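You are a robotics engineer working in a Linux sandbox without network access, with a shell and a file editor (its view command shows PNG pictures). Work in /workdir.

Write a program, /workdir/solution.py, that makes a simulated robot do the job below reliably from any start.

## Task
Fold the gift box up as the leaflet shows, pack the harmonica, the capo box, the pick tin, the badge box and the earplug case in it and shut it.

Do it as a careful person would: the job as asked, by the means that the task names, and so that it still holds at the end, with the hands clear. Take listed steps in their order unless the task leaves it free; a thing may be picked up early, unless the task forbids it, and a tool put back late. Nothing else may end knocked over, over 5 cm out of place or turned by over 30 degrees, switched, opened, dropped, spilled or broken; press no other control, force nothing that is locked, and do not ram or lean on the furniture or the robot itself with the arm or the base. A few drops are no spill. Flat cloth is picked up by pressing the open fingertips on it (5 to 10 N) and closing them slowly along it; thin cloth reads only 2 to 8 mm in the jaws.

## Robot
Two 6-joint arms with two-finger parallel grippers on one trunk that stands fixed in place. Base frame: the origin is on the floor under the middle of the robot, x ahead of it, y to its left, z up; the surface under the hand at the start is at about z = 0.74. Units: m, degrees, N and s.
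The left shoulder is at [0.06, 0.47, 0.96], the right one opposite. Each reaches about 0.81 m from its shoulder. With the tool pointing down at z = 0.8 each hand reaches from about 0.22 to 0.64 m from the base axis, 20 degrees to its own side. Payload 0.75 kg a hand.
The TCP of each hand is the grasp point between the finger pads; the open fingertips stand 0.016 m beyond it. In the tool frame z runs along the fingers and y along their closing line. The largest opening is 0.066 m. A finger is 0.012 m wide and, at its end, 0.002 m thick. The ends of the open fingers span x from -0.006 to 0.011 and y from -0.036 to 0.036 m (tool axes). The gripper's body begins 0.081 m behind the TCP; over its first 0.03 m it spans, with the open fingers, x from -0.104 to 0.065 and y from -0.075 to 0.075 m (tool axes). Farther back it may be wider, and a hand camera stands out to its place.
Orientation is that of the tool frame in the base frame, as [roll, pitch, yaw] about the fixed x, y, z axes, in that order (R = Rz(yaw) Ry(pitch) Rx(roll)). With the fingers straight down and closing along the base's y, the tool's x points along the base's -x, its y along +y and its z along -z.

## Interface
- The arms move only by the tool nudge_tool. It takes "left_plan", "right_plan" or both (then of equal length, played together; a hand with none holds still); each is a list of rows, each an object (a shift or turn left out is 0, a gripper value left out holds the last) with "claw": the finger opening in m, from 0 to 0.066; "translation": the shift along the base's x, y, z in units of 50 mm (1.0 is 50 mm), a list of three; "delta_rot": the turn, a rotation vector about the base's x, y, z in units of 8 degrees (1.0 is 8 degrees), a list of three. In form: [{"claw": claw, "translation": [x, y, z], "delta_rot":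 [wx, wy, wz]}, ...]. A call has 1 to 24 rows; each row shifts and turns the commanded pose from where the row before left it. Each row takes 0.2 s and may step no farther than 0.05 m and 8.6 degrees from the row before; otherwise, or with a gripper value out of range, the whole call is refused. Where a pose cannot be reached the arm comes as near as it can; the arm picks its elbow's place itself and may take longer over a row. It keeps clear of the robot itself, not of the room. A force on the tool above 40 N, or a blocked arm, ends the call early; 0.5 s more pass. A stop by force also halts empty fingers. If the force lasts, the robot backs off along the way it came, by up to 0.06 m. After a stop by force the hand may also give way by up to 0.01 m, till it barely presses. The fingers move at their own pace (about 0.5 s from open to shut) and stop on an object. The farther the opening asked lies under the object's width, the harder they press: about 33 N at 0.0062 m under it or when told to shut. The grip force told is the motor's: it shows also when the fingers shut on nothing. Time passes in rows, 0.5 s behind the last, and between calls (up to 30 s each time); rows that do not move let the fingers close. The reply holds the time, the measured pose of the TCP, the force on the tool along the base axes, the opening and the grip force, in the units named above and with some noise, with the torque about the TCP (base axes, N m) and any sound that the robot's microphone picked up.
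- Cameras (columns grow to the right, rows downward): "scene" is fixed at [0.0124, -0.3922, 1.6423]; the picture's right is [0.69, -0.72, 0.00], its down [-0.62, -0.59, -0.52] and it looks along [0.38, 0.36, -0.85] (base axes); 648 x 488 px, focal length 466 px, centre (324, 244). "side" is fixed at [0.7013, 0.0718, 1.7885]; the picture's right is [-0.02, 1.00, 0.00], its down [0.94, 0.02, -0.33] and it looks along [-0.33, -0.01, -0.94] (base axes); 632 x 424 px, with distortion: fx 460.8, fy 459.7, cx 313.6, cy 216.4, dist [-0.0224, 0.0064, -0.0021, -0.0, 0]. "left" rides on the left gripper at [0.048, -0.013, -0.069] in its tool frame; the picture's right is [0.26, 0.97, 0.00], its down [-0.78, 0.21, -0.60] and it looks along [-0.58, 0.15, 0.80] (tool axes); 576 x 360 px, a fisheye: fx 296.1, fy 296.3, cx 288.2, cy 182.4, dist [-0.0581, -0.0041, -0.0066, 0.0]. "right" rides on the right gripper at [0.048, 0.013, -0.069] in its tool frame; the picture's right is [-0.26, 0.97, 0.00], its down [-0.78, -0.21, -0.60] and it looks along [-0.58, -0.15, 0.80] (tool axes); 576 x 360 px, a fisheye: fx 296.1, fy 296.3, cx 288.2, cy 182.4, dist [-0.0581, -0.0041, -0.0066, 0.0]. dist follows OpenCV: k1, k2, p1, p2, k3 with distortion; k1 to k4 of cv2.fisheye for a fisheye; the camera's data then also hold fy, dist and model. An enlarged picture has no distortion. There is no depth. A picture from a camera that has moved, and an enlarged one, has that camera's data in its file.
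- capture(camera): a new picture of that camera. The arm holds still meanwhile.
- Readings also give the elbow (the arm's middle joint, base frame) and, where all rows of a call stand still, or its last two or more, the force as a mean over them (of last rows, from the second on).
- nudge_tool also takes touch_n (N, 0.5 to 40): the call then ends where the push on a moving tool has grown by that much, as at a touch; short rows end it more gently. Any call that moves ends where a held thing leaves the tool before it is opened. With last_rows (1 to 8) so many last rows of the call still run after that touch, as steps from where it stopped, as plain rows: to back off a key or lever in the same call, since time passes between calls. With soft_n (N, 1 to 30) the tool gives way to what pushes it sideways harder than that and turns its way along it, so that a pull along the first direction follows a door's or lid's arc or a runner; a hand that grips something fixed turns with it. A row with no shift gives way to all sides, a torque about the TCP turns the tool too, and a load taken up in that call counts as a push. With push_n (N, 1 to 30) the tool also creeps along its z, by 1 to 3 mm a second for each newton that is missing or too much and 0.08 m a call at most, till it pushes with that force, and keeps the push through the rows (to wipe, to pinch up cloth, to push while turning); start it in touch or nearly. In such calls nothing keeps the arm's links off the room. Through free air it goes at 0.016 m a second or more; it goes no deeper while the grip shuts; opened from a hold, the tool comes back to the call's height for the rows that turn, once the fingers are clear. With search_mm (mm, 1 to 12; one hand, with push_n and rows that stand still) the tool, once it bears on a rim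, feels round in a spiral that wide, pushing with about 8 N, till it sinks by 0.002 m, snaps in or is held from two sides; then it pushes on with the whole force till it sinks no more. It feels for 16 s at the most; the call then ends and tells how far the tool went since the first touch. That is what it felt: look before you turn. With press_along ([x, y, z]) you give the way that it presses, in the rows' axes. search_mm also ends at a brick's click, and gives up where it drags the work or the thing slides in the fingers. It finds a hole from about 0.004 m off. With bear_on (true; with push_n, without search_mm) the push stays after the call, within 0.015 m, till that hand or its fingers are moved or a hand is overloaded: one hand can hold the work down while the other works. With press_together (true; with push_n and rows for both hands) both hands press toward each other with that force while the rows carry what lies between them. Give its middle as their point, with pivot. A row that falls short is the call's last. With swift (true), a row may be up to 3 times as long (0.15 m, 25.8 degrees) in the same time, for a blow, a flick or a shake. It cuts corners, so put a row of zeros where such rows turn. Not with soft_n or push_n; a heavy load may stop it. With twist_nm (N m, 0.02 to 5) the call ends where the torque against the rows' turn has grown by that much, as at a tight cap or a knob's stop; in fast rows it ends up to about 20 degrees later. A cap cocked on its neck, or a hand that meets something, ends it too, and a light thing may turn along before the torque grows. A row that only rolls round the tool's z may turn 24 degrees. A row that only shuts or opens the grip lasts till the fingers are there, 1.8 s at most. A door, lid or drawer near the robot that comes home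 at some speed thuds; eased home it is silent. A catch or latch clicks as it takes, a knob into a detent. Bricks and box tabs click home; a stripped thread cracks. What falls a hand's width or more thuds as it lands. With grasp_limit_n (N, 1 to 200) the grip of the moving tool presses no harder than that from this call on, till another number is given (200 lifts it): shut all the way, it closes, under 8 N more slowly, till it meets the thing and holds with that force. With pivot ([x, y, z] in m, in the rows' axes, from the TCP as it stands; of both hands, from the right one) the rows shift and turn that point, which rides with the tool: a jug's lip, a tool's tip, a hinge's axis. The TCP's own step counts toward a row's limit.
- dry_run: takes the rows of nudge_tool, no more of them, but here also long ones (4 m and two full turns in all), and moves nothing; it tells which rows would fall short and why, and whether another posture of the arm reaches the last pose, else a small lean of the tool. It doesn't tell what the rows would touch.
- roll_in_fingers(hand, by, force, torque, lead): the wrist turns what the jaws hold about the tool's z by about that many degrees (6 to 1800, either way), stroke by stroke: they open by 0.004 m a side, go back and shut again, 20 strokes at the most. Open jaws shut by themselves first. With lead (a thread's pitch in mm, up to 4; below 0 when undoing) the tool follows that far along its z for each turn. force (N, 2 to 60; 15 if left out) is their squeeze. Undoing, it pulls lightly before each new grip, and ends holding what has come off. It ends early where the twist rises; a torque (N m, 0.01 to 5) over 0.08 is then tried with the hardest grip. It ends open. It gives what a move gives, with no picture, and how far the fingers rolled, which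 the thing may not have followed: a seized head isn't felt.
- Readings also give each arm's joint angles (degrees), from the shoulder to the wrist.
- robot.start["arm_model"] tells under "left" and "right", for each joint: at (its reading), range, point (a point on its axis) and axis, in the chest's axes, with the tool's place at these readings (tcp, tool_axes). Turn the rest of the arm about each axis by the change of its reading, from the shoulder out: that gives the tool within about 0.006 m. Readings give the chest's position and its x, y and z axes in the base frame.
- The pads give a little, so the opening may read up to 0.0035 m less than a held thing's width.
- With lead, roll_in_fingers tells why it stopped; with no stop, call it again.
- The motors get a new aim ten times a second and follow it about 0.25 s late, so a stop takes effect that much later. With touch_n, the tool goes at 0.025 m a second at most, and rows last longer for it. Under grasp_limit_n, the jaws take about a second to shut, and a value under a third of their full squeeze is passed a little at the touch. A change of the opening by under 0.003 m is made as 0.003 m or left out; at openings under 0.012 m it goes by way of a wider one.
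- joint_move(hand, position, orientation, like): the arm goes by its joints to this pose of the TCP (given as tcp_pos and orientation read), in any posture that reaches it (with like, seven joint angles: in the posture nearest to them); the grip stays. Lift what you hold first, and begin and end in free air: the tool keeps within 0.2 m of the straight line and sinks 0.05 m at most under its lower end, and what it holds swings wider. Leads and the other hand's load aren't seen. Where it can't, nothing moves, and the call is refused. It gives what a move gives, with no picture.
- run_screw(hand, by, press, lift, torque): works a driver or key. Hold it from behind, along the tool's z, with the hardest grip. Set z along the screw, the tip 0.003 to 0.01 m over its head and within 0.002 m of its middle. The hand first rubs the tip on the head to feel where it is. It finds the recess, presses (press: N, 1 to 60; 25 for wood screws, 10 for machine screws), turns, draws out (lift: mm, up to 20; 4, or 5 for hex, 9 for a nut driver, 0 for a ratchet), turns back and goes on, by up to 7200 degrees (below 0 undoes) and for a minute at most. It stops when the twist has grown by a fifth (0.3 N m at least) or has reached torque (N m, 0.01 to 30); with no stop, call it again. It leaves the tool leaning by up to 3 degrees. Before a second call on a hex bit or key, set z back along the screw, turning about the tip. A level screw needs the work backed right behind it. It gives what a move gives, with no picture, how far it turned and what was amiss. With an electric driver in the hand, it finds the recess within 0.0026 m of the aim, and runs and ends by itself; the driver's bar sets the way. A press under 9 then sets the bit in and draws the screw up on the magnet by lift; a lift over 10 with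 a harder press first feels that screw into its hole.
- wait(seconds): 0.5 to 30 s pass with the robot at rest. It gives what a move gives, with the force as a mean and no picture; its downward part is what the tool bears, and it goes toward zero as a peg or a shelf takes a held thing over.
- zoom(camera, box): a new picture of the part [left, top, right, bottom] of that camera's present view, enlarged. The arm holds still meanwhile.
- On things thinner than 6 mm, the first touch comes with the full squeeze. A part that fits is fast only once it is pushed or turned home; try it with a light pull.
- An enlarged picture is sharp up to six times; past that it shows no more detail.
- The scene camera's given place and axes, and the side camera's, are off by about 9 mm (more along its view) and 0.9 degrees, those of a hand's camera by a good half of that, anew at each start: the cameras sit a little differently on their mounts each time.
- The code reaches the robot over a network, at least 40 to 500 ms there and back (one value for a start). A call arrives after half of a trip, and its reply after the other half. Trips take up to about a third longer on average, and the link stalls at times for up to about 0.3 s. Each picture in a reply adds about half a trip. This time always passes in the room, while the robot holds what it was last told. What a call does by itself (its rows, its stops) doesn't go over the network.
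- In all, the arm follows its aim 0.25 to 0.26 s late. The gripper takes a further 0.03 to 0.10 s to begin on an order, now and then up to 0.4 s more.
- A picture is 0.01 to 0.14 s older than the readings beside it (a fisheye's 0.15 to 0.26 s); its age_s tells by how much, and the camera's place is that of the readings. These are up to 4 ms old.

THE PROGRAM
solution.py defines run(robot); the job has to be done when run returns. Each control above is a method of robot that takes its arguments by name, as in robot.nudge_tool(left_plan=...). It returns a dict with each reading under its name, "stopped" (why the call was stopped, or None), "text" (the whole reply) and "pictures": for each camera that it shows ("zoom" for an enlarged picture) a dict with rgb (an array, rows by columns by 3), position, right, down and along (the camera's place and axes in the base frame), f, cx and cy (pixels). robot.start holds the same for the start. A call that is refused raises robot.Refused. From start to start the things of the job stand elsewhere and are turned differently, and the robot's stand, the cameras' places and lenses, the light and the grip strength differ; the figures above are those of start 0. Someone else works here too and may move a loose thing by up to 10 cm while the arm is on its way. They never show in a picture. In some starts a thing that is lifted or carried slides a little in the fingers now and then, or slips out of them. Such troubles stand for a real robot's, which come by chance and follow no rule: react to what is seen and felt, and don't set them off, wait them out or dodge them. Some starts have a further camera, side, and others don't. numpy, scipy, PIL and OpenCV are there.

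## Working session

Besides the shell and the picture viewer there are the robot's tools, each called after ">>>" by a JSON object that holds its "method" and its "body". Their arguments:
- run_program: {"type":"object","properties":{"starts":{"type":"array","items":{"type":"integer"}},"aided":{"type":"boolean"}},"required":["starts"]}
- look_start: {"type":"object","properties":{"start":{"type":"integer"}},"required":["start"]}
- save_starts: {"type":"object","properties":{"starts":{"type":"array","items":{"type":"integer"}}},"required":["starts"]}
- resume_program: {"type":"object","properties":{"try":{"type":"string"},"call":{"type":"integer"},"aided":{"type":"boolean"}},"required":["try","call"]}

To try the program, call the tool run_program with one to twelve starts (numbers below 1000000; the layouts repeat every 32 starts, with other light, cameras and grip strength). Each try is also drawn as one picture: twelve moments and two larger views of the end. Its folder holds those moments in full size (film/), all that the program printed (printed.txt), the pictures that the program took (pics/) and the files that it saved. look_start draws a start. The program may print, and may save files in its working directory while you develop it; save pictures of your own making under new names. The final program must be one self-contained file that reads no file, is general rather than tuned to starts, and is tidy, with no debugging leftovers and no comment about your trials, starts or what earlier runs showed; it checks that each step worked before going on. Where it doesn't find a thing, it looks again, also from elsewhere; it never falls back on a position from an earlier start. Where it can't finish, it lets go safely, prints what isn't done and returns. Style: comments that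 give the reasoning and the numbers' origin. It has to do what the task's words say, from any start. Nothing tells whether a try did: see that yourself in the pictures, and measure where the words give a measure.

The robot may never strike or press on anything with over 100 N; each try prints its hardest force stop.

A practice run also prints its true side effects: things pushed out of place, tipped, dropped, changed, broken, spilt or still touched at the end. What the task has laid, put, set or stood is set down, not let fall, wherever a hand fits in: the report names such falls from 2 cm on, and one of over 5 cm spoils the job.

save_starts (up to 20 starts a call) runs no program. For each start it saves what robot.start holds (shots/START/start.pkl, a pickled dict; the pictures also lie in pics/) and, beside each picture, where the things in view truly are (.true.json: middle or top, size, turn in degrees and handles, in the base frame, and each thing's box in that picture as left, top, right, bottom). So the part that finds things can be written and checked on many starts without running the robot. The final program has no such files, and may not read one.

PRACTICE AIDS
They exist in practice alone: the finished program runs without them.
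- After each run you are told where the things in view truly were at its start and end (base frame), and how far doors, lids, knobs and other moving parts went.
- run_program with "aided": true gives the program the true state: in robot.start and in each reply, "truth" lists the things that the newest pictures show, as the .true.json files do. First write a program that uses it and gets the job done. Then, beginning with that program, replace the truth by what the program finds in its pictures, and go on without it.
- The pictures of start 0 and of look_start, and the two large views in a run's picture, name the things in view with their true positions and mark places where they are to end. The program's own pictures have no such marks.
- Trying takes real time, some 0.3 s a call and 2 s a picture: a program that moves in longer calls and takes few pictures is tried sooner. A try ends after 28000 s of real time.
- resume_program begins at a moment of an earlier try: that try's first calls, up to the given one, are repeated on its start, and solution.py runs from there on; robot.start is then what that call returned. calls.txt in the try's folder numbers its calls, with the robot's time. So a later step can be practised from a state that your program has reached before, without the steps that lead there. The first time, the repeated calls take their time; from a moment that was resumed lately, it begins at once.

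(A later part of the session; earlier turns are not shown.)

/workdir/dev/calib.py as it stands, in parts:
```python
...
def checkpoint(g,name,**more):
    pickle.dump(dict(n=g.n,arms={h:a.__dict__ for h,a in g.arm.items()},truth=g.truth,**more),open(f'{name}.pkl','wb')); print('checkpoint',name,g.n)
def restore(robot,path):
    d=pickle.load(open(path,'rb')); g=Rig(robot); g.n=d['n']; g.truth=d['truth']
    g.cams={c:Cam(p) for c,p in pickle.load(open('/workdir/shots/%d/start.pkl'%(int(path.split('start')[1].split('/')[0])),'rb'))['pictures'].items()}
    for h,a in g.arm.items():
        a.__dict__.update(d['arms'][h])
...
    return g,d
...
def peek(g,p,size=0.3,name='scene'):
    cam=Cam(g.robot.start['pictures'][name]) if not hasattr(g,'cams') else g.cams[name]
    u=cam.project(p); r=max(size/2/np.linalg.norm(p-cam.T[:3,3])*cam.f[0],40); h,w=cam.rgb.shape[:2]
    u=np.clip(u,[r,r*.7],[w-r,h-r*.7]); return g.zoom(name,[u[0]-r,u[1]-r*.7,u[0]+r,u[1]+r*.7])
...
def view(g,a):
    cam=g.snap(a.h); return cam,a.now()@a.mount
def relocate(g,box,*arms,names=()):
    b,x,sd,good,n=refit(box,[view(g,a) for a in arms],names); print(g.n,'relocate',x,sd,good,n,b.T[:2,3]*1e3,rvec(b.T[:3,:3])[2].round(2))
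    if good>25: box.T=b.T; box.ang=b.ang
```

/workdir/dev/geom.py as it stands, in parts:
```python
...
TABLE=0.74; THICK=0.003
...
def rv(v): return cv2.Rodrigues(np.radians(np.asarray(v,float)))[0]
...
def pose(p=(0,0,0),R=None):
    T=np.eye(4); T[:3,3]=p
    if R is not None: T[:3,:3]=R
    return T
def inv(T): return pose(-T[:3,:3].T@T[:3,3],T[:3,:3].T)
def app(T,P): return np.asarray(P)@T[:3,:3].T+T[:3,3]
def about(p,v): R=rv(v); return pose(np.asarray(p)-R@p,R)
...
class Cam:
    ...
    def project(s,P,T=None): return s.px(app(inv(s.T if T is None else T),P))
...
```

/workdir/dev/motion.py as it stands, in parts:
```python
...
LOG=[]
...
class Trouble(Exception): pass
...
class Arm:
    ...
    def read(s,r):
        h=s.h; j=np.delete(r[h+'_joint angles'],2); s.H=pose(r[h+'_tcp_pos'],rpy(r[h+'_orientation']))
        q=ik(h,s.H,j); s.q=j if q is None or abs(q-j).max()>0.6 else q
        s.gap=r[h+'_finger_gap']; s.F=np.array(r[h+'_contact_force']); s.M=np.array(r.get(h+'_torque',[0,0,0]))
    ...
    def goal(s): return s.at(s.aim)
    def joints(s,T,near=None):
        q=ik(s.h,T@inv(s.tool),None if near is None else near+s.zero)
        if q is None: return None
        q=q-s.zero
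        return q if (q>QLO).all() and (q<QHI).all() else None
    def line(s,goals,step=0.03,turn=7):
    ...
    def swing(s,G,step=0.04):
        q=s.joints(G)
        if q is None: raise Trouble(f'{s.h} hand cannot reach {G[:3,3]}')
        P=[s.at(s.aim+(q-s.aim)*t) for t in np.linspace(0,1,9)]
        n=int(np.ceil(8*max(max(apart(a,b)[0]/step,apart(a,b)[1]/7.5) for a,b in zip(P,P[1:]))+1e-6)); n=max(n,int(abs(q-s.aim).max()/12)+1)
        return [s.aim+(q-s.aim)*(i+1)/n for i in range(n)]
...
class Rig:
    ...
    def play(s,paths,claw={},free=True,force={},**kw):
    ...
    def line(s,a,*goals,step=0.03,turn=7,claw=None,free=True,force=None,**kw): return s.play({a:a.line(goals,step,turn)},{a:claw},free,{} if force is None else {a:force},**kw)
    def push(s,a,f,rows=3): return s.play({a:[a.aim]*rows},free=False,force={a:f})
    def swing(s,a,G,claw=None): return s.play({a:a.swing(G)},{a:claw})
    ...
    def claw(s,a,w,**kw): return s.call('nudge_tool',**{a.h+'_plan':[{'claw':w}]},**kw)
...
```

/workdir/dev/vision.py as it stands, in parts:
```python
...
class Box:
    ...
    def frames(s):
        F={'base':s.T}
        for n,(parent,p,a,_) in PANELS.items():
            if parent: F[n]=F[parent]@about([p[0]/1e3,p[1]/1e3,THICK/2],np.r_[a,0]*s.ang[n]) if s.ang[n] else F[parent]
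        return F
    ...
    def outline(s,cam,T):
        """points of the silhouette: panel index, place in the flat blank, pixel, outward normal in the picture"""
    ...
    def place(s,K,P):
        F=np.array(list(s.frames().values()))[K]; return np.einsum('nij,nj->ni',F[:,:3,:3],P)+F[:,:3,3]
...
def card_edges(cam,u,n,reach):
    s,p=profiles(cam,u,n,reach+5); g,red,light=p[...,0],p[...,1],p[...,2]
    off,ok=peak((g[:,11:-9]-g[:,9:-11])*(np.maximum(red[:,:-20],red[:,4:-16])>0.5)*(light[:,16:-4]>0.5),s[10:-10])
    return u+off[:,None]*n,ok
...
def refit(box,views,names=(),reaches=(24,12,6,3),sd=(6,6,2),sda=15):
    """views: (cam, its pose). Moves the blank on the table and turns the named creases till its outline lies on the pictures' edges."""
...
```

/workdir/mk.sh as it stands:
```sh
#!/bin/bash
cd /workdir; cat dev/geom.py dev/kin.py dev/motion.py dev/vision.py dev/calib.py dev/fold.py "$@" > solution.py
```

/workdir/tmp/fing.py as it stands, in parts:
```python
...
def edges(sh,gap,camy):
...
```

```bash
cd /workdir && cat dev/vision.py dev/calib.py
```

```text
def _prism(outline):
    V=np.array(outline)/1e3; D=np.roll(V,-1,0)-V; L=np.linalg.norm(D,axis=1); N=np.c_[D[:,1],-D[:,0],0*L]/L[:,None]
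    planes=np.r_[np.c_[N,(N[:,:2]*V).sum(1)],[[0,0,1,THICK],[0,0,-1,0]]]
    S=[np.r_[v+d*t/l,0,n] for v,d,l,n in zip(V,D,L,N) if l>0.006 for t in np.linspace(0.002,l-0.002,max(2,int(l/0.004)))]
    return planes,np.array(S)
PRISMS={n:_prism(p[3]) for n,p in PANELS.items()}
NAMES=list(PANELS)
class Box:
    def __init__(s,T,ang=None): s.T=T; s.ang=dict.fromkeys(PANELS,0.0); s.ang.update(ang or {})
    def but(s,ang): return Box(s.T,{**s.ang,**ang})
    def frames(s):
        F={'base':s.T}
        for n,(parent,p,a,_) in PANELS.items():
            if parent: F[n]=F[parent]@about([p[0]/1e3,p[1]/1e3,THICK/2],np.r_[a,0]*s.ang[n]) if s.ang[n] else F[parent]
        return F
    def at(s,x,y,z=0,panel='base'): return app(s.T if panel=='base' else s.frames()[panel],np.array([x,y,z])/1e3)
    def hits(s,o,D):
        out=[]
        for n,F in s.frames().items():
            P=PRISMS[n][0]; N=P[:,:3]@F[:3,:3].T; room=P[:,3]-N@(o-F[:3,3]); k=D@N.T; k[abs(k)<1e-9]=1e-9; t=room/k
            a=np.where(k<0,t,0).max(1); b=np.where(k>0,t,9).min(1); out.append(np.where(a<b,a,np.inf))
        return np.array(out)
    def outline(s,cam,T):
        """points of the silhouette: panel index, place in the flat blank, pixel, outward normal in the picture"""
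        K=[];P=[];W=[];A=[];O=[]
        for i,(n,F) in enumerate(s.frames().items()):
            S=PRISMS[n][1]; c=app(inv(F),T[:3,3]); rim=((c-S[:,:3])*S[:,3:]).sum(1)>0
            for z,face in ((THICK,c[2]>THICK),(0,c[2]<0)):
                E=S[rim!=face]; p=E[:,:3]+[0,0,z]; K+=[i]*len(p); P.append(p); W.append(app(F,p))
                A.append(np.cross([0,0,1],E[:,3:])@F[:3,:3].T); O.append((E[:,3:]+[0,0,1 if z else -1])@F[:3,:3].T)
        K=np.array(K); P,W,A,O=map(np.concatenate,(P,W,A,O))
        u=cam.project(W,T); t=cam.project(W+A*1e-4,T)-u; n=np.c_[t[:,1],-t[:,0]]; n/=np.linalg.norm(n,axis=1,keepdims=True)+1e-12
        n*=np.sign(((cam.project(W+O*1e-4,T)-u)*n).sum(1))[:,None]
        h,w=cam.rgb.shape[:2]; ok=(u>3).all(1)&(u<[w-4,h-4]).all(1)&((W-T[:3,3])@T[:3,2]>0.02)
        K,P,u,n=K[ok],P[ok],u[ok],n[ok]; ok=np.ones(len(K),bool)
        for d in (1,5): ok&=np.isinf(s.hits(T[:3,3],cam.ray(u+n*d)@T[:3,:3].T)).all(0)
        return K[ok],P[ok],u[ok],n[ok]
    def place(s,K,P):
        F=np.array(list(s.frames().values()))[K]; return np.einsum('nij,nj->ni',F[:,:3,:3],P)+F[:,:3,3]
def layers(cam):
    if not hasattr(cam,'lay'):
        im=cv2.GaussianBlur(cam.rgb.astype('f'),(0,0),0.8); R,G,B=im.transpose(2,0,1)
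        red=(G<0.55*R)&(B<0.65*R)&(R>35); light=(G>0.64*R)&(G>0.45*np.percentile(G,90))
        cam.lay=np.dstack([G,red,light,R]).astype('f')
    return cam.lay
def profiles(cam,u,n,reach):
    s=np.arange(-reach,reach+0.1,0.5); S=(u[:,None]+s[None,:,None]*n[:,None]).astype('f')
    return s,cv2.remap(layers(cam),S[...,0],S[...,1],cv2.INTER_LINEAR)
def peak(score,s):
    k=np.clip(score.argmax(1),1,score.shape[1]-2); i=np.arange(len(k)); a,b,c=score[i,k-1],score[i,k],score[i,k+1]
    return s[k]+np.clip(0.25*(a-c)/np.minimum(a-2*b+c,-1e-6),-.25,.25),(b>=a)&(b>=c)&(b>4)
def card_edges(cam,u,n,reach):
    s,p=profiles(cam,u,n,reach+5); g,red,light=p[...,0],p[...,1],p[...,2]
    off,ok=peak((g[:,11:-9]-g[:,9:-11])*(np.maximum(red[:,:-20],red[:,4:-16])>0.5)*(light[:,16:-4]>0.5),s[10:-10])
    return u+off[:,None]*n,ok
def camera_from_blank(cam,box,T0,reaches=(45,30,16,8,4,3)):
    T=T0; hub=app(T0,[0,0,0.1])
    def moved(x): return pose(x[:3])@about(hub,x[3:])@T0
    x=np.zeros(6)
    for reach in reaches:
        K,P,u,n=box.outline(cam,T)
        if len(K)<30: return None
        m,ok=card_edges(cam,u,n,reach)
        if ok.sum()<30: return None
        W=box.place(K,P)[ok]; m,n=m[ok],n[ok]
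        r=least_squares(lambda x:np.r_[((cam.project(W,moved(x))-m)*n).sum(1)/max(reach/6,0.5),x[:3]/0.03,x[3:]/7],x,loss='cauchy',x_scale=[1e-3]*3+[.3]*3,xtol=1e-4)
        x=r.x; T=moved(x)
    e=abs(r.fun[:-6])*0.5
    return T,hub,np.linalg.inv(r.jac.T@r.jac),(e<0.7).sum(),(e<0.7).mean()
def finger_outline(gap):
    P=[];D=[];C=[]
    for s in (1,-1):
        def pt(xs,outer,d): return np.array([5+0.18*d if xs>0 else -5-0.376*d,s*(gap*500-0.2+(1.95+0.47*d if outer else 0.106*d)),-d])/1e3
        for a,b,k in ((pt(1,1,1),pt(1,1,25),16),(pt(1,0,0)-[.001,0,0],pt(-1,0,0)+[.001,0,0],12),(pt(-1,0,1),pt(-1,0,30),16)):
            P+=list(np.linspace(a,b,k)); D+=[(b-a)*0.01]*k; C+=[[0,s*(gap/2+0.003),-0.012]]*k
    return np.array(P),np.array(D),np.array(C)
def camera_from_fingers(cams,gap,M0):
    P,D,C=finger_outline(gap); x=np.zeros(6)
    def moved(x): return pose(x[:3])@about(M0[:3,3],x[3:])@M0
    cam=cams[0]; best=Cam.__new__(Cam); best.__dict__.update({k:v for k,v in cam.__dict__.items() if k!='lay'})
    best.rgb=np.mean([c.rgb for c in cams],0)
    for reach in (35,25,15,8,4,3):
        M=moved(x); u=cam.project(P,M); t=cam.project(P+D,M)-u; n=np.c_[t[:,1],-t[:,0]]; n/=np.linalg.norm(n,axis=1,keepdims=True)
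        n*=np.sign(((u-cam.project(C,M))*n).sum(1))[:,None]
        s,p=profiles(best,u,n,reach+1); g=p[...,3]; off,ok=peak(g[:,2:]-g[:,:-2],s[1:-1]); m=u+off[:,None]*n
        r=least_squares(lambda x:np.r_[((cam.project(P,moved(x))-m)*n).sum(1)[ok]/max(reach/6,0.5),x[:3]/0.01,x[3:]/(0.5 if reach<10 else 0.05)],x,loss='cauchy',x_scale=[1e-3]*3+[.3]*3); x=r.x
    return moved(x),x,(abs(r.fun[:-6])<1.5).sum()/len(P)
def calibrate(shots,box,arms):
    """shots: (arm, q, camera in the blank's frame, hub, covariance)"""
    def unpack(x):
        B=pose([x[0]/1e3,x[1]/1e3,x[2]/1e3])@about(box.T[:3,3],[0,0,x[3]])@box.T
        return B,{a:(np.r_[x[4+11*i:9+11*i],0],pose(x[9+11*i:12+11*i]/1e3)@a.given@pose(R=rv(x[12+11*i:15+11*i]))) for i,a in enumerate(arms)}
    W=[np.linalg.cholesky(np.linalg.inv(c+np.diag([0.0005]*3+[0.12]*3)**2)).T for *_,c in shots]
    def errs(x):
        B,m=unpack(x); out=[]
        for a,q,C,hub,_ in shots:
            E=box.T@inv(B)@fk(a.h,q+m[a][0])@m[a][1]@inv(C); out.append(np.r_[app(E,hub)-hub,rvec(E[:3,:3])])
        return np.array(out)
    sd=np.r_[15,15,1,2,np.tile([3]*5+[12]*3+[3]*3,len(arms))]
    r=least_squares(lambda x:np.r_[np.ravel([w@e for w,e in zip(W,errs(x))])/2,x/sd/2],np.zeros(len(sd)),loss='soft_l1')
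    return *unpack(r.x),errs(r.x),r.x

def refit(box,views,names=(),reaches=(24,12,6,3),sd=(6,6,2),sda=15):
    """views: (cam, its pose). Moves the blank on the table and turns the named creases till its outline lies on the pictures' edges."""
    def moved(x): return Box(pose([x[0]/1e3,x[1]/1e3,0])@about(box.T[:3,3],[0,0,x[2]])@box.T,{**box.ang,**{n:box.ang[n]+d for n,d in zip(names,x[3:])}})
    x=np.zeros(3+len(names)); prior=np.r_[sd,[sda]*len(names)]
    for reach in reaches:
        b=moved(x); seen=[]
        for cam,T in views:
            K,P,u,n=b.outline(cam,T)
            if len(K):
                m,ok=card_edges(cam,u,n,reach); seen.append((cam,T,K[ok],P[ok],m[ok],n[ok]))
        def res(x):
            b=moved(x); return np.concatenate([((cam.project(b.place(K,P),T)-m)*n).sum(1)/max(reach/6,0.7) for cam,T,K,P,m,n in seen]+[x/prior])
        r=least_squares(res,x,loss='cauchy',xtol=1e-4,diff_step=None); x=r.x
    e=abs(r.fun[:-len(x)])
    return moved(x),x,np.sqrt(np.diag(np.linalg.inv(r.jac.T@r.jac))),int((e<2).sum()),len(e)
SGN={'left':1,'right':-1}
def park(a): return pose([0.27,0.40*SGN[a.h],0.98],tool(-18*SGN[a.h],0))
def azim(a,p): return np.degrees(np.arctan2(p[1]-SH[a.h][1],p[0]-SH[a.h][0]))
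def box_from_truth(g):
    t=g.truth['gift box']; return Box(pose([*t['centre'][:2],TABLE],rv([0,0,t['yaw']])))
def calibration(g,box):
    shots=[]; pics={a:[] for a in g.arm.values()}
    g.play({a:a.swing(park(a)) for a in pics},{a:0.066 for a in pics})
    for a in pics:
        s=SGN[a.h]; mid=box.at(0,65)
        for dx,dy,z,lean,side,spin in ((-0.03,0.22,0.93,0,0,0),(-0.05,0.10,0.86,10,0,-70),(0.03,0.12,0.82,15,0,80),(-0.02,0.10,0.82,15,25,20),(-0.08,0.04,0.82,15,-25,-20),(-0.12,0.16,0.80,-8,0,10),(0.0,0.08,0.86,25,0,-120)):
            p=np.r_[mid[:2]+[dx,dy*s],z]; az=azim(a,p)
            for more in range(0,40,5):
                T=pose(p,rv([0,0,az])@rv([side*s,0,0])@tool(0,lean+more,spin*s))
                if a.joints(T) is not None: break
            g.swing(a,T); g.call('wait',seconds=0.5); cam=g.snap(a.h); pics[a].append(cam)
            a.given=inv(a.H)@cam.T
            f=camera_from_blank(cam,box,cam.T)
            if f: print(a.h,more,f[3],round(f[4],2),np.sqrt(np.diag(f[2])[:3])*1e3,(f[0]-cam.T)[:3,3]*1e3)
            if f and f[3]>50 and f[4]>0.8: shots.append((a,a.q,f[0],f[1],f[2]))
        g.swing(a,park(a))
    B,m,e,x=calibrate(shots,box,list(pics)); print(x[:4],x[4:15],x[15:]); print((e*([1e3]*3+[1]*3)).std(0))
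    box.T=B
    for a in pics:
        M,x,good=camera_from_fingers(pics[a],a.gap,pose([-0.004,0,-TIP])@a.given); print('fingers',x*([1e3]*3+[1]*3),good)
        a.zero=m[a][0]; a.mount=M; a.tool=m[a][1]@inv(M); print(a.tool[:3,3]*1e3,rvec(a.tool[:3,:3]))
    print('box',B[:3,3]*1e3,rvec(B[:3,:3]))
def checkpoint(g,name,**more):
    pickle.dump(dict(n=g.n,arms={h:a.__dict__ for h,a in g.arm.items()},truth=g.truth,**more),open(f'{name}.pkl','wb')); print('checkpoint',name,g.n)
def restore(robot,path):
    d=pickle.load(open(path,'rb')); g=Rig(robot); g.n=d['n']; g.truth=d['truth']
    g.cams={c:Cam(p) for c,p in pickle.load(open('/workdir/shots/%d/start.pkl'%(int(path.split('start')[1].split('/')[0])),'rb'))['pictures'].items()}
    for h,a in g.arm.items():
        a.__dict__.update(d['arms'][h])
        if type(robot).__name__=='Mock': robot.n0=g.n; robot.gap[h]=a.gap; robot.cmd[h]=a.cmd; robot.q[h]=a.q; robot.s[h]=a.q-SAG*gravity(h,a.q)
    return g,d
def angles(g): return {n[9:].replace('right ','+').replace('left ','-'):t['now'] for n,t in g.truth.items() if 'now' in t and t['n']==g.n}
def peek(g,p,size=0.3,name='scene'):
    cam=Cam(g.robot.start['pictures'][name]) if not hasattr(g,'cams') else g.cams[name]
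    u=cam.project(p); r=max(size/2/np.linalg.norm(p-cam.T[:3,3])*cam.f[0],40); h,w=cam.rgb.shape[:2]
    u=np.clip(u,[r,r*.7],[w-r,h-r*.7]); return g.zoom(name,[u[0]-r,u[1]-r*.7,u[0]+r,u[1]+r*.7])
def axes(z,y):
    z=np.array(z,float); z/=np.linalg.norm(z); y=np.array(y,float); y-=z*(y@z); y/=np.linalg.norm(y); return np.array([np.cross(y,z),y,z]).T
def put(p,R,at=(0,0,0)): return pose(np.asarray(p)-R@np.array(at),R)
def rep(g,a,tag):
    b=g.truth['gift box']; T=a.now()
    print(g.n,tag,'err',((T-a.goal())[:3,3]*1e3).round(1),b['centre'],b['yaw'],' '.join(f'{k}:{v:.0f}' for k,v in angles(g).items() if abs(v)>0.5))

def view(g,a):
    cam=g.snap(a.h); return cam,a.now()@a.mount
def relocate(g,box,*arms,names=()):
    b,x,sd,good,n=refit(box,[view(g,a) for a in arms],names); print(g.n,'relocate',x,sd,good,n,b.T[:2,3]*1e3,rvec(b.T[:3,:3])[2].round(2))
    if good>25: box.T=b.T; box.ang=b.ang
```

>>> {"method": "resume_program", "body": {"try": "008_start23", "call": 46, "aided": true}}

```text
start 23: the program ran to its end; ended at 237 s after 75 calls; force stops 0; side effects: none; picture: runs/022_start23/film.png
truly, at the start (base frame, m): gift box middle [0.388, -0.06, 0.741], turned -4.0 degrees; harmonica middle [0.428, -0.369, 0.75], turned -20.0 degrees; gift box inside top [0.388, -0.059, 0.743], turned -4.0 degrees; capo box middle [0.598, -0.346, 0.75], turned 98.0 degrees; pick tin middle [0.325, -0.477, 0.749], turned 149.0 degrees; badge box middle [0.291, 0.298, 0.749], turned 172.0 degrees; earplug case middle [0.473, 0.441, 0.75], turned -24.0 degrees; gift box inner wall middle [0.375, -0.222, 0.741], turned to -0.0 degrees (shut 90.0, open 0.0); gift box wall top middle [0.378, -0.193, 0.741], turned to -0.0 degrees (shut 90.0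, open 0.0); gift box front wall middle [0.38, -0.163, 0.741], turned to -0.0 degrees (shut 90.0, open 0.0); gift box right front ear middle [0.503, -0.172, 0.741], turned to -0.0 degrees (shut 90.0, open 0.0); gift box left front ear middle [0.257, -0.153, 0.741], turned to -0.0 degrees (shut 90.0, open 0.0); gift box left back ear middle [0.273, 0.051, 0.741], turned to 0.0 degrees (shut 90.0, open 0.0); gift box left lid wing middle [0.291, 0.152, 0.741], turned to 0.0 degrees (shut 90.0, open 0.0); gift box left side middle [0.265, -0.051, 0.741], turned to 0.0 degrees (shut 90.0, open 0.0); gift box back wall middle [0.395, 0.043, 0.741], turned to -0.0 degrees (shut 90.0, open 0.0)
truly, at the end (base frame, m): gift box middle [0.352, -0.001, 0.742], turned -21.0 degrees; harmonica middle [0.428, -0.369, 0.75], turned -20.0 degrees; gift box inside top [0.353, 0.001, 0.743], turned -21.0 degrees; capo box middle [0.598, -0.346, 0.75], turned 98.0 degrees; pick tin middle [0.325, -0.477, 0.749], turned 149.0 degrees; badge box middle [0.291, 0.301, 0.749], turned 176.0 degrees; earplug case middle [0.473, 0.441, 0.75], turned -24.0 degrees; gift box right front ear middle [0.429, -0.141, 0.742], turned to 0.8 degrees (shut 90.0, open 0.0); gift box front wall middle [0.314, -0.097, 0.742], turned to 0.0 degrees (shut 90.0, open 0.0); gift box wall top middle [0.303, -0.125, 0.742], turned to -0.0 degrees (shut 90.0, open 0.0); gift box right side middle [0.467, -0.046, 0.742], turned to -0.0 degrees (shut 90.0, open 0.0); gift box inner wall middle [0.293, -0.152, 0.742], turned to 0.0 degrees (shut 90.0, open 0.0); gift box left front ear middle [0.214, -0.057, 0.766], turned to -0.0 degrees (shut 90.0, open 0.0); gift box left side middle [0.252, 0.038, 0.766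], turned to 65.8 degrees (shut 90.0, open 0.0); gift box right back ear middle [0.504, 0.049, 0.742], turned to 0.1 degrees (shut 90.0, open 0.0); gift box back wall middle [0.39, 0.095, 0.742], turned to -0.0 degrees (shut 90.0, open 0.0)
truly, parts that move: gift box inner wall turns from 90 (shut) to 0 (open) degrees: -0 at the start, -0 to -0 on the way, 0 at the end; gift box wall top turns from 90 (shut) to 0 (open) degrees: -0 at the start, -0 to -0 on the way, -0 at the end; gift box front wall turns from 90 (shut) to 0 (open) degrees: -0 at the start, -0 to 0.1 on the way, 0 at the end; gift box right front ear turns from 90 (shut) to 0 (open) degrees: -0 at the start, -0 to 0.8 on the way, 0.8 at the end; gift box left front ear turns from 90 (shut) to 0 (open) degrees: -0 at the start, -0 to -0 on the way, -0 at the end; gift box left back ear turns from 90 (shut) to 0 (open) degrees: 0 at the start, 0 to 0 on the way, 0 at the end; gift box left lid wing turns from 90 (shut) to 0 (open) degrees: 0 at the start, 0 to 0 on the way, 0 at the end; gift box left side turns from 90 (shut) to 0 (open) degrees: 0 at the start, 0 to 127 on the way, 65.8 at the end
49 pressed err [-3 -1  2] gap 65.6 grip 0 [0.388, -0.06, 0.741] -4.0 
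50 pinch err [ 1 -1  2] gap 56.2 grip 7 [0.387, -0.06, 0.742] -4.0 
52 lean err [-2  1  2] gap 54.8 grip 8 [0.389, -0.059, 0.741] -5.0 -side:25
55 pinch err [0 1 2] gap 50.8 grip 7 [0.388, -0.058, 0.742] -5.0 -side:6
57 lean err [-2  4  3] gap 49.6 grip 8 [0.392, -0.056, 0.741] -5.0 -side:53
60 pinch err [2 2 3] gap 46.0 grip 7 [0.388, -0.059, 0.742] -6.0 -side:22
62 lean err [-2  3  3] gap 44.4 grip 7 [0.393, -0.055, 0.741] -6.0 -side:70
65 pinch err [2 1 3] gap 38.2 grip 5 [0.384, -0.058, 0.741] -7.0 -side:38
67 lean err [-1  2 -4] gap 3.2 grip 10 [0.385, -0.055, 0.741] -6.0 -side:127
71 pinch err [1 0 4] gap 2.4 grip 10 [0.365, -0.056, 0.741] -6.0 -side:86
73 clamp err [-7  6  3] gap 2.4 grip 10 [0.386, -0.049, 0.741] -4.0 -side:105
76 raised err [1 2 0] gap 65.6 grip 0 [0.381, -0.054, 0.742] -4.0 -side:67
78 relocate [-0.74  9.82 -0.42 -0.98] [0.14 0.4  0.06 0.49] 174 205 [388.98 -53.59] -4.71
81 pressed err [2 0 1] gap 65.8 grip 1 [0.381, -0.054, 0.742] -4.0 
82 pinch err [-2  2  1] gap 50.8 grip 7 [0.384, -0.054, 0.742] -4.0 -side:67
84 lean err [-4  0 -5] gap 6.2 grip 0 [0.381, -0.054, 0.742] -5.0 -side:67
88 pinch err [-3  6  1] gap 39.2 grip 7 [0.38, -0.041, 0.742] -7.0 -side:67
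90 lean err [ -1  -4 -10] gap 0.0 grip 4 [0.372, -0.047, 0.742] -8.0 -side:66
94 pinch err [-3  7  1] gap 30.8 grip 6 [0.376, -0.034, 0.742] -8.0 
96 lean err [ 0 -2 -7] gap 0.0 grip 19 [0.365, -0.04, 0.742] -9.0 -side:66
100 pinch err [-3  8  1] gap 25.4 grip 6 [0.376, -0.028, 0.742] -10.0 
102 lean err [ 1 -3 -4] gap 0.0 grip 12 [0.359, -0.032, 0.742] -11.0 -side:66
106 pinch err [-3  9  1] gap 22.4 grip 4 [0.373, -0.021, 0.742] -12.0 
108 lean err [ 6 -2  1] gap 0.0 grip 20 [0.354, -0.02, 0.742] -16.0 -side:66
112 pinch err [-3 10  1] gap 20.8 grip 4 [0.37, -0.007, 0.742] -17.0 
114 lean err [ 5 -1  1] gap 0.0 grip 2 [0.357, -0.011, 0.742] -20.0 -side:66
119 raised err [ 0  5 -3] gap 66.0 grip 0 [0.352, -0.001, 0.742] -21.0 
121 relocate [-37.61  49.46 -16.61   0.    -1.1 ] [ 0.29  0.29  0.06 15.    0.85] 187 189 [351.37  -4.13] -21.32
checkpoint c 121
```

```bash
cd /workdir && cat dev/mock.py dev/shape.py; cat mont.py; ls shots/23 shots/23/pics
```

```text
"""Kinematic stand-in for the robot: python3 dev/mock.py START  (runs solution.py)"""
import sys,pickle,runpy,json,glob,os,numpy as np
exec(open('/workdir/dev/geom.py').read()+open('/workdir/dev/kin.py').read()+open('/workdir/dev/shape.py').read())
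SAG=np.array([0,0.17,0.08,0.9,0.5,0]); PLAY=np.array([0.21,1.1,0.54,0.12,0.37,0.26])
class Mock:
    class Refused(Exception): pass
    def __init__(s,n):
        s.start=pickle.load(open(f'/workdir/shots/{n}/start.pkl','rb')); T={}
        for f in glob.glob(f'/workdir/shots/{n}/pics/*.true.json'):
            for t in json.load(open(f))['things']: T[t['name']]=t
        s.start['truth']=list(T.values()); s.q={};s.cmd={};s.s={};s.gap={};s.t=0;s.n=0
        for h in ('left','right'):
            q=np.delete(s.start[h+'_joint angles'],2); s.q[h]=q; s.s[h]=q-SAG*gravity(h,q); s.cmd[h]=fk(h,s.s[h]); s.gap[h]=0.066
    def reply(s):
        s.n+=1; r={'stopped':None,'text':'','pictures':{},'time':s.t}
        for h,q in s.q.items():
            T=fk(h,q); r.update({h+'_tcp_pos':T[:3,3].tolist(),h+'_orientation':Rot.from_matrix(T[:3,:3]).as_euler('xyz',degrees=True).tolist(),h+'_joint angles':np.insert(q,2,0).tolist(),h+'_finger_gap':s.gap[h],h+'_contact_force':[0,0,0],h+'_grasp_force':0,h+'_mean force':[0,0,0]})
        return r
    def nudge_tool(s,left_plan=None,right_plan=None,**kw):
        worst={}
        for i in range(len(left_plan or right_plan)):
          for h,P in (('left',left_plan),('right',right_plan)):
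            for row in (P or [])[i:i+1]:
                t=np.array(row.get('translation',[0,0,0]))*0.05; w=np.array(row.get('delta_rot',[0,0,0]))*8
                assert np.linalg.norm(t)<=0.05 and np.linalg.norm(w)<=8.6 and len(P)<=24
                C=s.cmd[h]=pose(s.cmd[h][:3,3]+t,rv(w)@s.cmd[h][:3,:3]); qc=ik(h,C,s.q[h])
                assert qc is not None
                s.s[h]=np.clip(s.s[h],qc-PLAY,qc+PLAY); s.q[h]=s.s[h]+SAG*gravity(h,s.q[h]); s.gap[h]=row.get('claw',s.gap[h])
          for k,v in clearances(s.q,s.gap).items():
              if v<0.015: worst[k]=min(worst.get(k,1),round(v*1e3))
          for h,q in s.q.items():
              if abs(q[4])<12: worst[h+' q5']=round(q[4])
              if q[2]<30: worst[h+' q3']=round(q[2])
        if worst: print('   ## mock call',s.n+1+getattr(s,'n0',0),worst)
        s.t+=0.5+0.2*len(left_plan or right_plan); return s.reply()
    def wait(s,seconds): s.t+=seconds; return s.reply()
    def capture(s,camera): s.n+=1; return {'text':'','stopped':None,'pictures':{camera:s.start['pictures'][camera]}}
    def zoom(s,camera,box): s.n+=1; return {'text':'','stopped':None,'pictures':{'zoom':s.start['pictures'][camera]}}
if __name__=='__main__':
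    m=Mock(int(sys.argv[1])); run=runpy.run_path('/workdir/solution.py')['run']; os.chdir('/workdir/tmp'); run(m); print('calls',m.n,'time',m.t)
from scipy.spatial import cKDTree
def _box(x0,x1,y0,y1,z0,z1,d=8):
    G=np.stack(np.meshgrid(*[np.linspace(a,b,int((b-a)/d)+2) for a,b in ((x0,x1),(y0,y1),(z0,z1))]),-1).reshape(-1,3)
    return G[(G==[x0,y0,z0]).any(1)|(G==[x1,y1,z1]).any(1)]/1e3
BODY={'bar':_box(-22,22,-75,75,-111,-81),'d405':_box(-104,-20,-22,22,-135,-88),'fish':_box(20,65,-30,30,-100,-62),'motor':_box(-35,35,-35,35,-170,-111)}
def finger_pts(gap):
    P=[]
    for s in (1,-1):
        for d in np.arange(0,97,4.):
            e=min(d,55)
            for x in np.linspace(-5-0.376*e,5+0.18*min(d,70),5):
                for y in (0.106*e,1.9+0.47*e): P.append([x+3.4,s*(gap*500+y),16-d])
    return np.array(P)/1e3
def arm_parts(h,q,gap):
    T,ax,pt=fk(h,q,True); parts={k:(app(T,v),0) for k,v in BODY.items()}; parts['finger']=(app(T,finger_pts(gap)),0)
    parts['wrist']=(np.linspace(pt[4],app(T,[0,0,-0.17]),4),0.035); parts['forearm']=(np.linspace(pt[2],pt[4],30),0.03); parts['upper']=(np.linspace(pt[1],pt[2],30),0.04)
    return parts
def clearances(q,gap):
    P={h:arm_parts(h,q[h],gap[h]) for h in q}; out={}
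    for a,(A,ra) in P['left'].items():
        t=cKDTree(A)
        for b,(B,rb) in P['right'].items():
            if np.linalg.norm(A.mean(0)-B.mean(0))<0.33: out[f'L{a}-R{b}']=t.query(B,distance_upper_bound=0.12)[0].min()-ra-rb
    for h in P:
        for a,(A,r) in P[h].items():
            if a!='upper': out[f'{h[0]}{a}-platform']=np.hypot(np.maximum(A[:,0]-0.17,0),np.maximum(A[:,2]-0.835,0)).min()-r
            if a!='finger': out[f'{h[0]}{a}-table']=A[:,2].min()-r-0.743
            out[f'{h[0]}{a}-leaflet']=(0.60-A[:,0]+np.maximum(A[:,2]-0.74,0)*0.2+10*(abs(A[:,1])>0.3)+10*(A[:,2]>0.98)).min()-r
    return out
import sys
from PIL import Image, ImageDraw
def mont(files,out,cols,scale=1.0,label=True):
    ims=[Image.open(f).convert('RGB') for f in files]
    ims=[im.resize((int(im.width*scale),int(im.height*scale)),Image.LANCZOS) for im in ims]
    w=max(i.width for i in ims); h=max(i.height for i in ims)
    W=Image.new('RGB',(cols*w,((len(ims)+cols-1)//cols)*h))
    for i,im in enumerate(ims):
        if label: ImageDraw.Draw(im).text((3,3),files[i].split('/')[-1][:-4],fill=(0,255,255))
        W.paste(im,((i%cols)*w,(i//cols)*h))
    W.save(out)
if __name__=='__main__':
    mont(sys.argv[4:],sys.argv[1],int(sys.argv[2]),float(sys.argv[3]))
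shots/23:
pics
start.pkl

shots/23/pics:
000_left.json
000_left.png
000_left.true.json
000_right.json
000_right.png
000_right.true.json
000_scene.json
000_scene.png
000_scene.true.json
000_side.json
000_side.png
000_side.true.json
```

```bash
cd /workdir && python3 - <<'E'
import re
v=open('dev/vision.py').read()
v=v[:v.index('def refit(')]+'''def refit(box,views,names=(),reaches=(24,12,6,3),sd=(8,8,3),sda=12):
    """views: (cam, its pose). Moves the blank on the table and turns the named creases till its outline lies on the pictures' edges."""
    n0=3+len(names)
    def moved(x): return Box(pose([x[0]/1e3,x[1]/1e3,0])@about(box.T[:3,3],[0,0,x[2]])@box.T,{**box.ang,**{n:box.ang[n]+d for n,d in zip(names,x[3:])}})
    def eye(x,i): e=x[n0+6*i:n0+6*i+6]; return views[i][1]@pose(e[:3]/1e3,rv(e[3:]))
    prior=np.r_[sd,[sda]*len(names),[0.5,0.5,0.5,0.15,0.15,0.15]*len(views)]; x=np.zeros(len(prior))
    for reach in reaches:
        b=moved(x); seen=[]
        for i,(cam,_) in enumerate(views):
            K,P,u,n=b.outline(cam,eye(x,i))
            if len(K):
                m,ok=card_edges(cam,u,n,reach); seen.append((cam,i,K[ok],P[ok],m[ok],n[ok]))
        def res(x):
            b=moved(x); e=np.concatenate([((cam.project(b.place(K,P),eye(x,i))-m)*n).sum(1)/max(reach/6,0.7) for cam,i,K,P,m,n in seen]+[[]])
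            return np.r_[np.sign(e)*np.sqrt(np.log1p(e*e)),x/prior]
        r=least_squares(res,x,xtol=1e-4,ftol=1e-4,x_scale=prior); x=r.x
    e=abs(r.fun[:-len(x)])
    return moved(x),x[:n0],np.sqrt(np.diag(np.linalg.inv(r.jac.T@r.jac)))[:n0],int((e<1.25).sum()),len(e)
'''
open('dev/vision.py','w').write(v)
c=open('dev/calib.py').read()
c=c[:c.index('def relocate(')]+'''def relocate(g,box,*arms,names=()):
    b,x,sd,good,n=refit(box,[view(g,a) for a in arms],names); t=g.truth.get('gift box')
    print(g.n,'relocate',x[:3].round(1),'sd',sd[:3].round(1),good,n,(b.T[:2,3]*1e3).round(1),np.degrees(np.arctan2(-b.T[0,1],b.T[1,1])).round(1),'true',t and (t['centre'][:2],t['yaw']),{k:round(b.ang[k]) for k in names})
    if good>25: box.T=b.T; box.ang=b.ang
'''
open('dev/calib.py','w').write(c)
E
cat > dev/fold.py <<'E'
UP=np.array([0,0,1.])
def unit(v): v=np.asarray(v,float); return v/np.linalg.norm(v)
def cs(a): return np.cos(np.radians(a)),np.sin(np.radians(a))
def rest_after(angle): return 0.6*(angle-15)
class Job:
    def __init__(s,g,box):
        s.g=g; s.box=box
        s.front,s.rear=(g.R,g.L) if box.T[1,1]>0 else (g.L,g.R)
    def vec(s,v): return s.box.T[:3,:3]@np.asarray(v,float)
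    def pt(s,p): return s.box.T[:3,3]+s.vec(p)/1e3
    def local(s,p): return app(inv(s.box.T),p)*1e3
    def hand(s,p,z,top,finger=None,gap=0):
        z=unit(s.vec(z)); x=-s.vec(top); x=unit(x-z*(x@z)); y=np.cross(z,x)
        side=0 if finger is None else np.sign(y@s.vec(finger))
        return pose(s.pt(p)-side*y*gap/2e3,np.array([x,y,z]).T)
    def say(s,a,tag):
        g=s.g; b=g.truth.get('gift box',{}); e=a.now()[:3,3]-a.goal()[:3,3]
        print(g.n,tag,(e*1e3).round().astype(int),f'gap {a.gap*1e3:.1f}',b.get('centre'),b.get('yaw'),' '.join(f'{k}:{v:.0f}' for k,v in angles(g).items() if abs(v)>1))
    def route(s,a,T,height=0.12):
        here=a.goal(); z=TABLE+height
        def raised(T): return pose(UP*max(z-T[2,3],0))@T
        Q=a.line([raised(here)]) if here[2,3]<z-0.002 else []
        keep=a.aim
        try:
            if Q: a.aim=Q[-1]
            Q+=a.swing(raised(T)); a.aim=Q[-1]
            if T[2,3]<z-0.002: Q+=a.line([T])
        finally: a.aim=keep
        return Q
    def go(s,a,T,claw=None,height=0.12): s.g.play({a:s.route(a,T,height)},{a:claw})
    def hold(s,a,p,z,top,force=16):
        g=s.g; p=np.array(p,float); s.go(a,s.hand(p+[0,0,12],z,top),claw=0)
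        g.line(a,s.hand(p+[0,0,2],z,top),step=0.005,free=False); a.point=np.zeros(3); g.push(a,-force*UP)
    def let_go(s,a,rise=0.03):
        s.g.line(a,pose(UP*rise)@a.goal(),step=0.01,force=[0,0,0],free=False)
    def crease(s,a,H,out,length,top,inset,tilt=0,strokes=6,most=45):
        g=s.g; H=np.array(H,float); out=np.array(out,float); top=np.array(top,float); along=np.cross(UP,out)
        def at(lean,gap,z=2):
            c,n=cs(lean); d=out*n-UP*c; d=d*cs(tilt)[0]+along*cs(tilt)[1]
            y=out*c+UP*n; x=np.cross(y,d); x*=np.sign(x@top)
            return s.hand(H-out*inset+UP*(z+5*abs(cs(tilt)[1])),d,x,-out,gap)
        now=[-1.8,66]
        def move(lean,gap,claw=None):
            n=int(max(abs(lean-now[0])/5,abs(gap-now[1])/10))+1; S=np.linspace(now,[lean,gap],n+1)[1:]; now[:]=lean,gap
            T=at(lean,gap); a.point=app(inv(T),s.pt(H-out*inset+UP*2)); Q=[a.aim]
            for l,w in S: Q+=[a.joints(at(l,w),Q[-1])]
            if any(q is None for q in Q): raise Trouble('crease out of reach')
            g.play({a:Q[1:]},{a:claw},free=False)
        s.go(a,at(-1.8,66,10),claw=0.066); g.line(a,at(-1.8,66),step=0.004,free=False)
        a.point=app(inv(a.goal()),s.pt(H-out*inset)); g.push(a,-14*UP); clamped=False
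        for i in range(strokes):
            g.claw(a,0.0,grasp_limit_n=8); first=a.gap
            move(-1.8,a.gap*1e3); move(22 if i==0 else 45,a.gap*1e3); s.say(a,f'pinch {first*1e3:.1f} lean')
            if a.gap<0.012:
                clamped=a.gap>0.001; move(most,a.gap*1e3); s.say(a,'clamp'); move(-10,a.gap*1e3); break
            move(min(now[0],25),66,0.066); move(-1.8,66)
        g.line(a,pose(UP*0.008)@a.goal(),step=0.003,force=[0,0,0],claw=0.03,free=False); s.let_go(a,0.07); s.say(a,'raised')
        return clamped
    def ear(s,a,end,sx,z,top,last=140,r=42):
        """sweeps an ear round its crease with the shut fingertips; end -1 is the front"""
        g=s.g; side='side'+'-+'[sx>0]; F=inv(s.box.T)@s.box.frames()[side]
        def at(t,up=0):
            c,n=cs(t); p=app(F,np.array([sx*(96.5+32),end*(73.3+r*c),1.5+r*n])/1e3)*1e3
            return s.hand(p+UP*up,z,top)
        s.go(a,at(-28),claw=0)
        for t0,t1 in ((-20,60),(70,last)):
            g.line(a,*[at(t) for t in np.r_[t0:t1:12,t1]],step=0.012,free=False); s.say(a,f'ear {t1}')
        g.line(a,*[at(t) for t in np.r_[last-15:75:-20]],at(75,50),step=0.02,free=False); s.say(a,'ear free')
E
cat > dev/e12.py <<'E'
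def run(robot):
    g,d=restore(robot,'/workdir/runs/008_start23/cal.pkl'); box=Box(d['T']); j=Job(g,box); F,B=j.front,j.rear
    try:
        j.crease(F,(-96.5,-30,0),(-1,0,0),53,(0,1,0),6.5); box.ang['side-']=68
        g.swing(F,j.hand((20,-100,130),(0,-0.1,-1),(0,1,0)),claw=0.066); relocate(g,box,F,names=['side-'])
        j.crease(F,(96.5,-40,0),(1,0,0),53,(0,1,0),6.5,tilt=8); box.ang['side+']=68
        g.swing(F,j.hand((0,-100,130),(0,-0.1,-1),(0,1,0)),claw=0.066); relocate(g,box,F,names=['side-','side+'])
        checkpoint(g,'c',T=box.T,ang=box.ang)
        j.hold(B,(0,150,0),(0,-0.3,-1),(0,-1,0))
        j.ear(F,-1,-1,(0,0.1,-1),(0,1,0)); j.ear(F,-1,1,(0.1,0.15,-1),(0,1,0))
        box.ang.update({'front ear+':80,'front ear-':80})
        g.swing(F,j.hand((0,-150,130),(0,-0.1,-1),(0,1,0)),claw=0.066); relocate(g,box,F,names=['side-','side+'])
        checkpoint(g,'d',T=box.T,ang=box.ang); peek(g,j.pt((0,-60,20)),0.4)
    finally: pickle.dump(LOG,open('log.pkl','wb'))
E
./mk.sh dev/e12.py && python3 dev/mock.py 23 2>&1 | grep -E "mock|Error|Trouble|calls|line" | tail -20
```

```text
   ## mock call 49 {'rbar-platform': 1}
   ## mock call 50 {'rbar-platform': 1}
   ## mock call 53 {'rbar-table': 1}
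   ## mock call 65 {'rbar-table': 1, 'rfish-table': 1}
   ## mock call 66 {'rbar-table': 1}
calls 38 time 58.00000000000001
```

```bash
cd /workdir && sed -i 's/worst.get(k,1)/worst.get(k,99)/' dev/mock.py && python3 dev/mock.py 23 2>&1 | grep -E "mock|Error|Trouble|calls|line" | tail -20
```

```text
   ## mock call 49 {'rbar-platform': 13}
   ## mock call 50 {'rbar-platform': 13}
   ## mock call 53 {'rbar-table': 8}
   ## mock call 65 {'rbar-table': 2, 'rfish-table': 14}
   ## mock call 66 {'rbar-table': 12}
calls 38 time 58.00000000000001
```

>>> {"method": "resume_program", "body": {"try": "008_start23", "call": 46, "aided": true}}

```text
start 23: the program crashed; ended at 175 s after 50 calls; force stops 1, the hardest at 40 N; side effects: gift box lid is still touched; gift box left front ear is still touched; picture: runs/023_start23/film.png
truly, at the start (base frame, m): gift box middle [0.388, -0.06, 0.741], turned -4.0 degrees; harmonica middle [0.428, -0.369, 0.75], turned -20.0 degrees; gift box inside top [0.388, -0.059, 0.743], turned -4.0 degrees; capo box middle [0.598, -0.346, 0.75], turned 98.0 degrees; pick tin middle [0.325, -0.477, 0.749], turned 149.0 degrees; badge box middle [0.291, 0.298, 0.749], turned 172.0 degrees; earplug case middle [0.473, 0.441, 0.75], turned -24.0 degrees; gift box inner wall middle [0.375, -0.222, 0.741], turned to -0.0 degrees (shut 90.0, open 0.0); gift box wall top middle [0.378, -0.193, 0.741], turned to -0.0 degrees (shut 90.0, open 0.0); gift box front wall middle [0.38, -0.163, 0.741], turned to -0.0 degrees (shut 90.0, open 0.0); gift box right front ear middle [0.503, -0.172, 0.741], turned to -0.0 degrees (shut 90.0, open 0.0); gift box left front ear middle [0.257, -0.153, 0.741], turned to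 -0.0 degrees (shut 90.0, open 0.0); gift box left back ear middle [0.273, 0.051, 0.741], turned to 0.0 degrees (shut 90.0, open 0.0); gift box left lid wing middle [0.291, 0.152, 0.741], turned to 0.0 degrees (shut 90.0, open 0.0); gift box left side middle [0.265, -0.051, 0.741], turned to 0.0 degrees (shut 90.0, open 0.0); gift box back wall middle [0.395, 0.043, 0.741], turned to -0.0 degrees (shut 90.0, open 0.0)
truly, at the end (base frame, m): gift box middle [0.385, -0.036, 0.743], turned -12.0 degrees; harmonica middle [0.428, -0.369, 0.75], turned -20.0 degrees; gift box inside top [0.385, -0.034, 0.744], turned -12.0 degrees; capo box middle [0.598, -0.346, 0.75], turned 98.0 degrees; pick tin middle [0.325, -0.477, 0.749], turned 149.0 degrees; badge box middle [0.291, 0.298, 0.749], turned 172.0 degrees; earplug case middle [0.473, 0.441, 0.75], turned -24.0 degrees; gift box left front ear middle [0.294, -0.113, 0.769], turned to 43.1 degrees (shut 90.0, open 0.0); gift box back wall middle [0.406, 0.066, 0.741], turned to 1.1 degrees (shut 90.0, open 0.0); gift box lid middle [0.426, 0.162, 0.741], turned to 0.0 degrees (shut 90.0, open 0.0); gift box front wall middle [0.364, -0.137, 0.743], turned to -3.8 degrees (shut 90.0, open 0.0); gift box wall top middle [0.358, -0.166, 0.742], turned to 1.3 degrees (shut 90.0, open 0.0); gift box left back ear middle [0.314, 0.084, 0.767], turned to 0.0 degrees (shut 90.0, open 0.0); gift box left side middle [0.294, -0.016, 0.769], turned to 96.3 degrees (shut 90.0, open 0.0); gift box inner wall middle [0.352, -0.195, 0.742], turned to 1.4 degrees (shut 90.0, open 0.0); gift box left lid wing middle [0.317, 0.188, 0.742], turned to 0.1 degrees (shut 90.0, open 0.0)
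truly, parts that move: gift box inner wall turns from 90 (shut) to 0 (open) degrees: -0 at the start, -0 to 1.4 on the way, 1.4 at the end; gift box wall top turns from 90 (shut) to 0 (open) degrees: -0 at the start, -0 to 1.4 on the way, 1.3 at the end; gift box front wall turns from 90 (shut) to 0 (open) degrees: -0 at the start, -3.9 to -0 on the way, -3.8 at the end; gift box right front ear turns from 90 (shut) to 0 (open) degrees: -0 at the start, -0 to 0.1 on the way, 0.1 at the end; gift box left front ear turns from 90 (shut) to 0 (open) degrees: -0 at the start, -8.2 to 43.3 on the way, 43.1 at the end; gift box left back ear turns from 90 (shut) to 0 (open) degrees: 0 at the start, 0 to 0 on the way, 0 at the end; gift box left lid wing turns from 90 (shut) to 0 (open) degrees: 0 at the start, 0 to 0.1 on the way, 0.1 at the end; gift box left side turns from 90 (shut) to 0 (open) degrees: 0 at the start, 0 to 128.7 on the way, 96.3 at the end
ts limit at 40 N (the readings are from after the stop); the commanded pose is now the measured one ['stops so far: 1, the hardest at 40 N', 'stopped in row 6 (right hand): the force on the tool passed its limit at 40 N (the readings are from after the stop); the commanded pose is now the measured one']
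Traceback (most recent call last):
  File "solution.py", line 451, in run
    j.ear(F,-1,-1,(0,0.1,-1),(0,1,0)); j.ear(F,-1,1,(0.1,0.15,-1),(0,1,0))
    ~~~~~^^^^^^^^^^^^^^^^^^^^^^^^^^^^
  File "solution.py", line 440, in ear
    g.line(a,*[at(t) for t in np.r_[t0:t1:12,t1]],step=0.012,free=False); s.say(a,f'ear {t1}')
    ~~~~~~^^^^^^^^^^^^^^^^^^^^^^^^^^^^^^^^^^^^^^^^^^^^^^^^^^^^^^^^^^^^^^
  File "solution.py", line 182, in line
    def line(s,a,*goals,step=0.03,turn=7,claw=None,free=True,force=None,**kw): return s.play({a:a.line(goals,step,turn)},{a:claw},free,{} if force is None else {a:force},**kw)
                                                                                      ~~~~~~^^^^^^^^^^^^^^^^^^^^^^^^^^^^^^^^^^^^^^^^^^^^^^^^^^^^^^^^^^^^^^^^^^^^^^^^^^^^^^^^^^^
  File "solution.py", line 177, in play
    if r['stopped'] or 'out of reach' in r['text']: raise Trouble(r['text'])
                                                    ^^^^^^^^^^^^^^^^^^^^^^^^
<run_path>.Trouble: time: 175.3
left_tcp_pos: [0.4095, 0.1058, 0.7602]
left_orientation: [179.0, 15.4, 83.3]
left_contact_force: [3.4, -0.2, 1.5]
left_torque: [0.31, 0.33, -0.11]
left_finger_gap: 0.0
left_grasp_force: 17.0
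left_joint angles: [41.5, 41.0, 0.0, 89.4, 18.3, 41.3, -68.1]
left_elbow: [0.2412, 0.3099, 1.1471]
right_tcp_pos: [0.2991, -0.1172, 0.7942]
right_orientation: [177.2, 3.6, -96.4]
right_contact_force: [1.8, 6.7, -1.0]
right_torque: [0.29, -0.25, 0.01]
right_finger_gap: 0.014
right_grasp_force: 5.1
right_joint angles: [53.9, 28.9, 0.0, 103.2, 5.8, 46.4, -33.7]
right_elbow: [0.176, -0.311, 1.1941]
right joints allow a turn about the tool's z of: [210.0, -140.0]
chest position: [-0.0001, -0.0001, 0.9601]
chest axes: [[1.0, 0.0, 0.0001], [0.0, 1.0, 0.0], [-0.0001, 0.0, 1.0]]
stops so far: 1, the hardest at 40 N
stopped in row 6 (right hand): the force on the tool passed its limit at 40 N (the readings are from after the stop); the commanded pose is now the measured one
```

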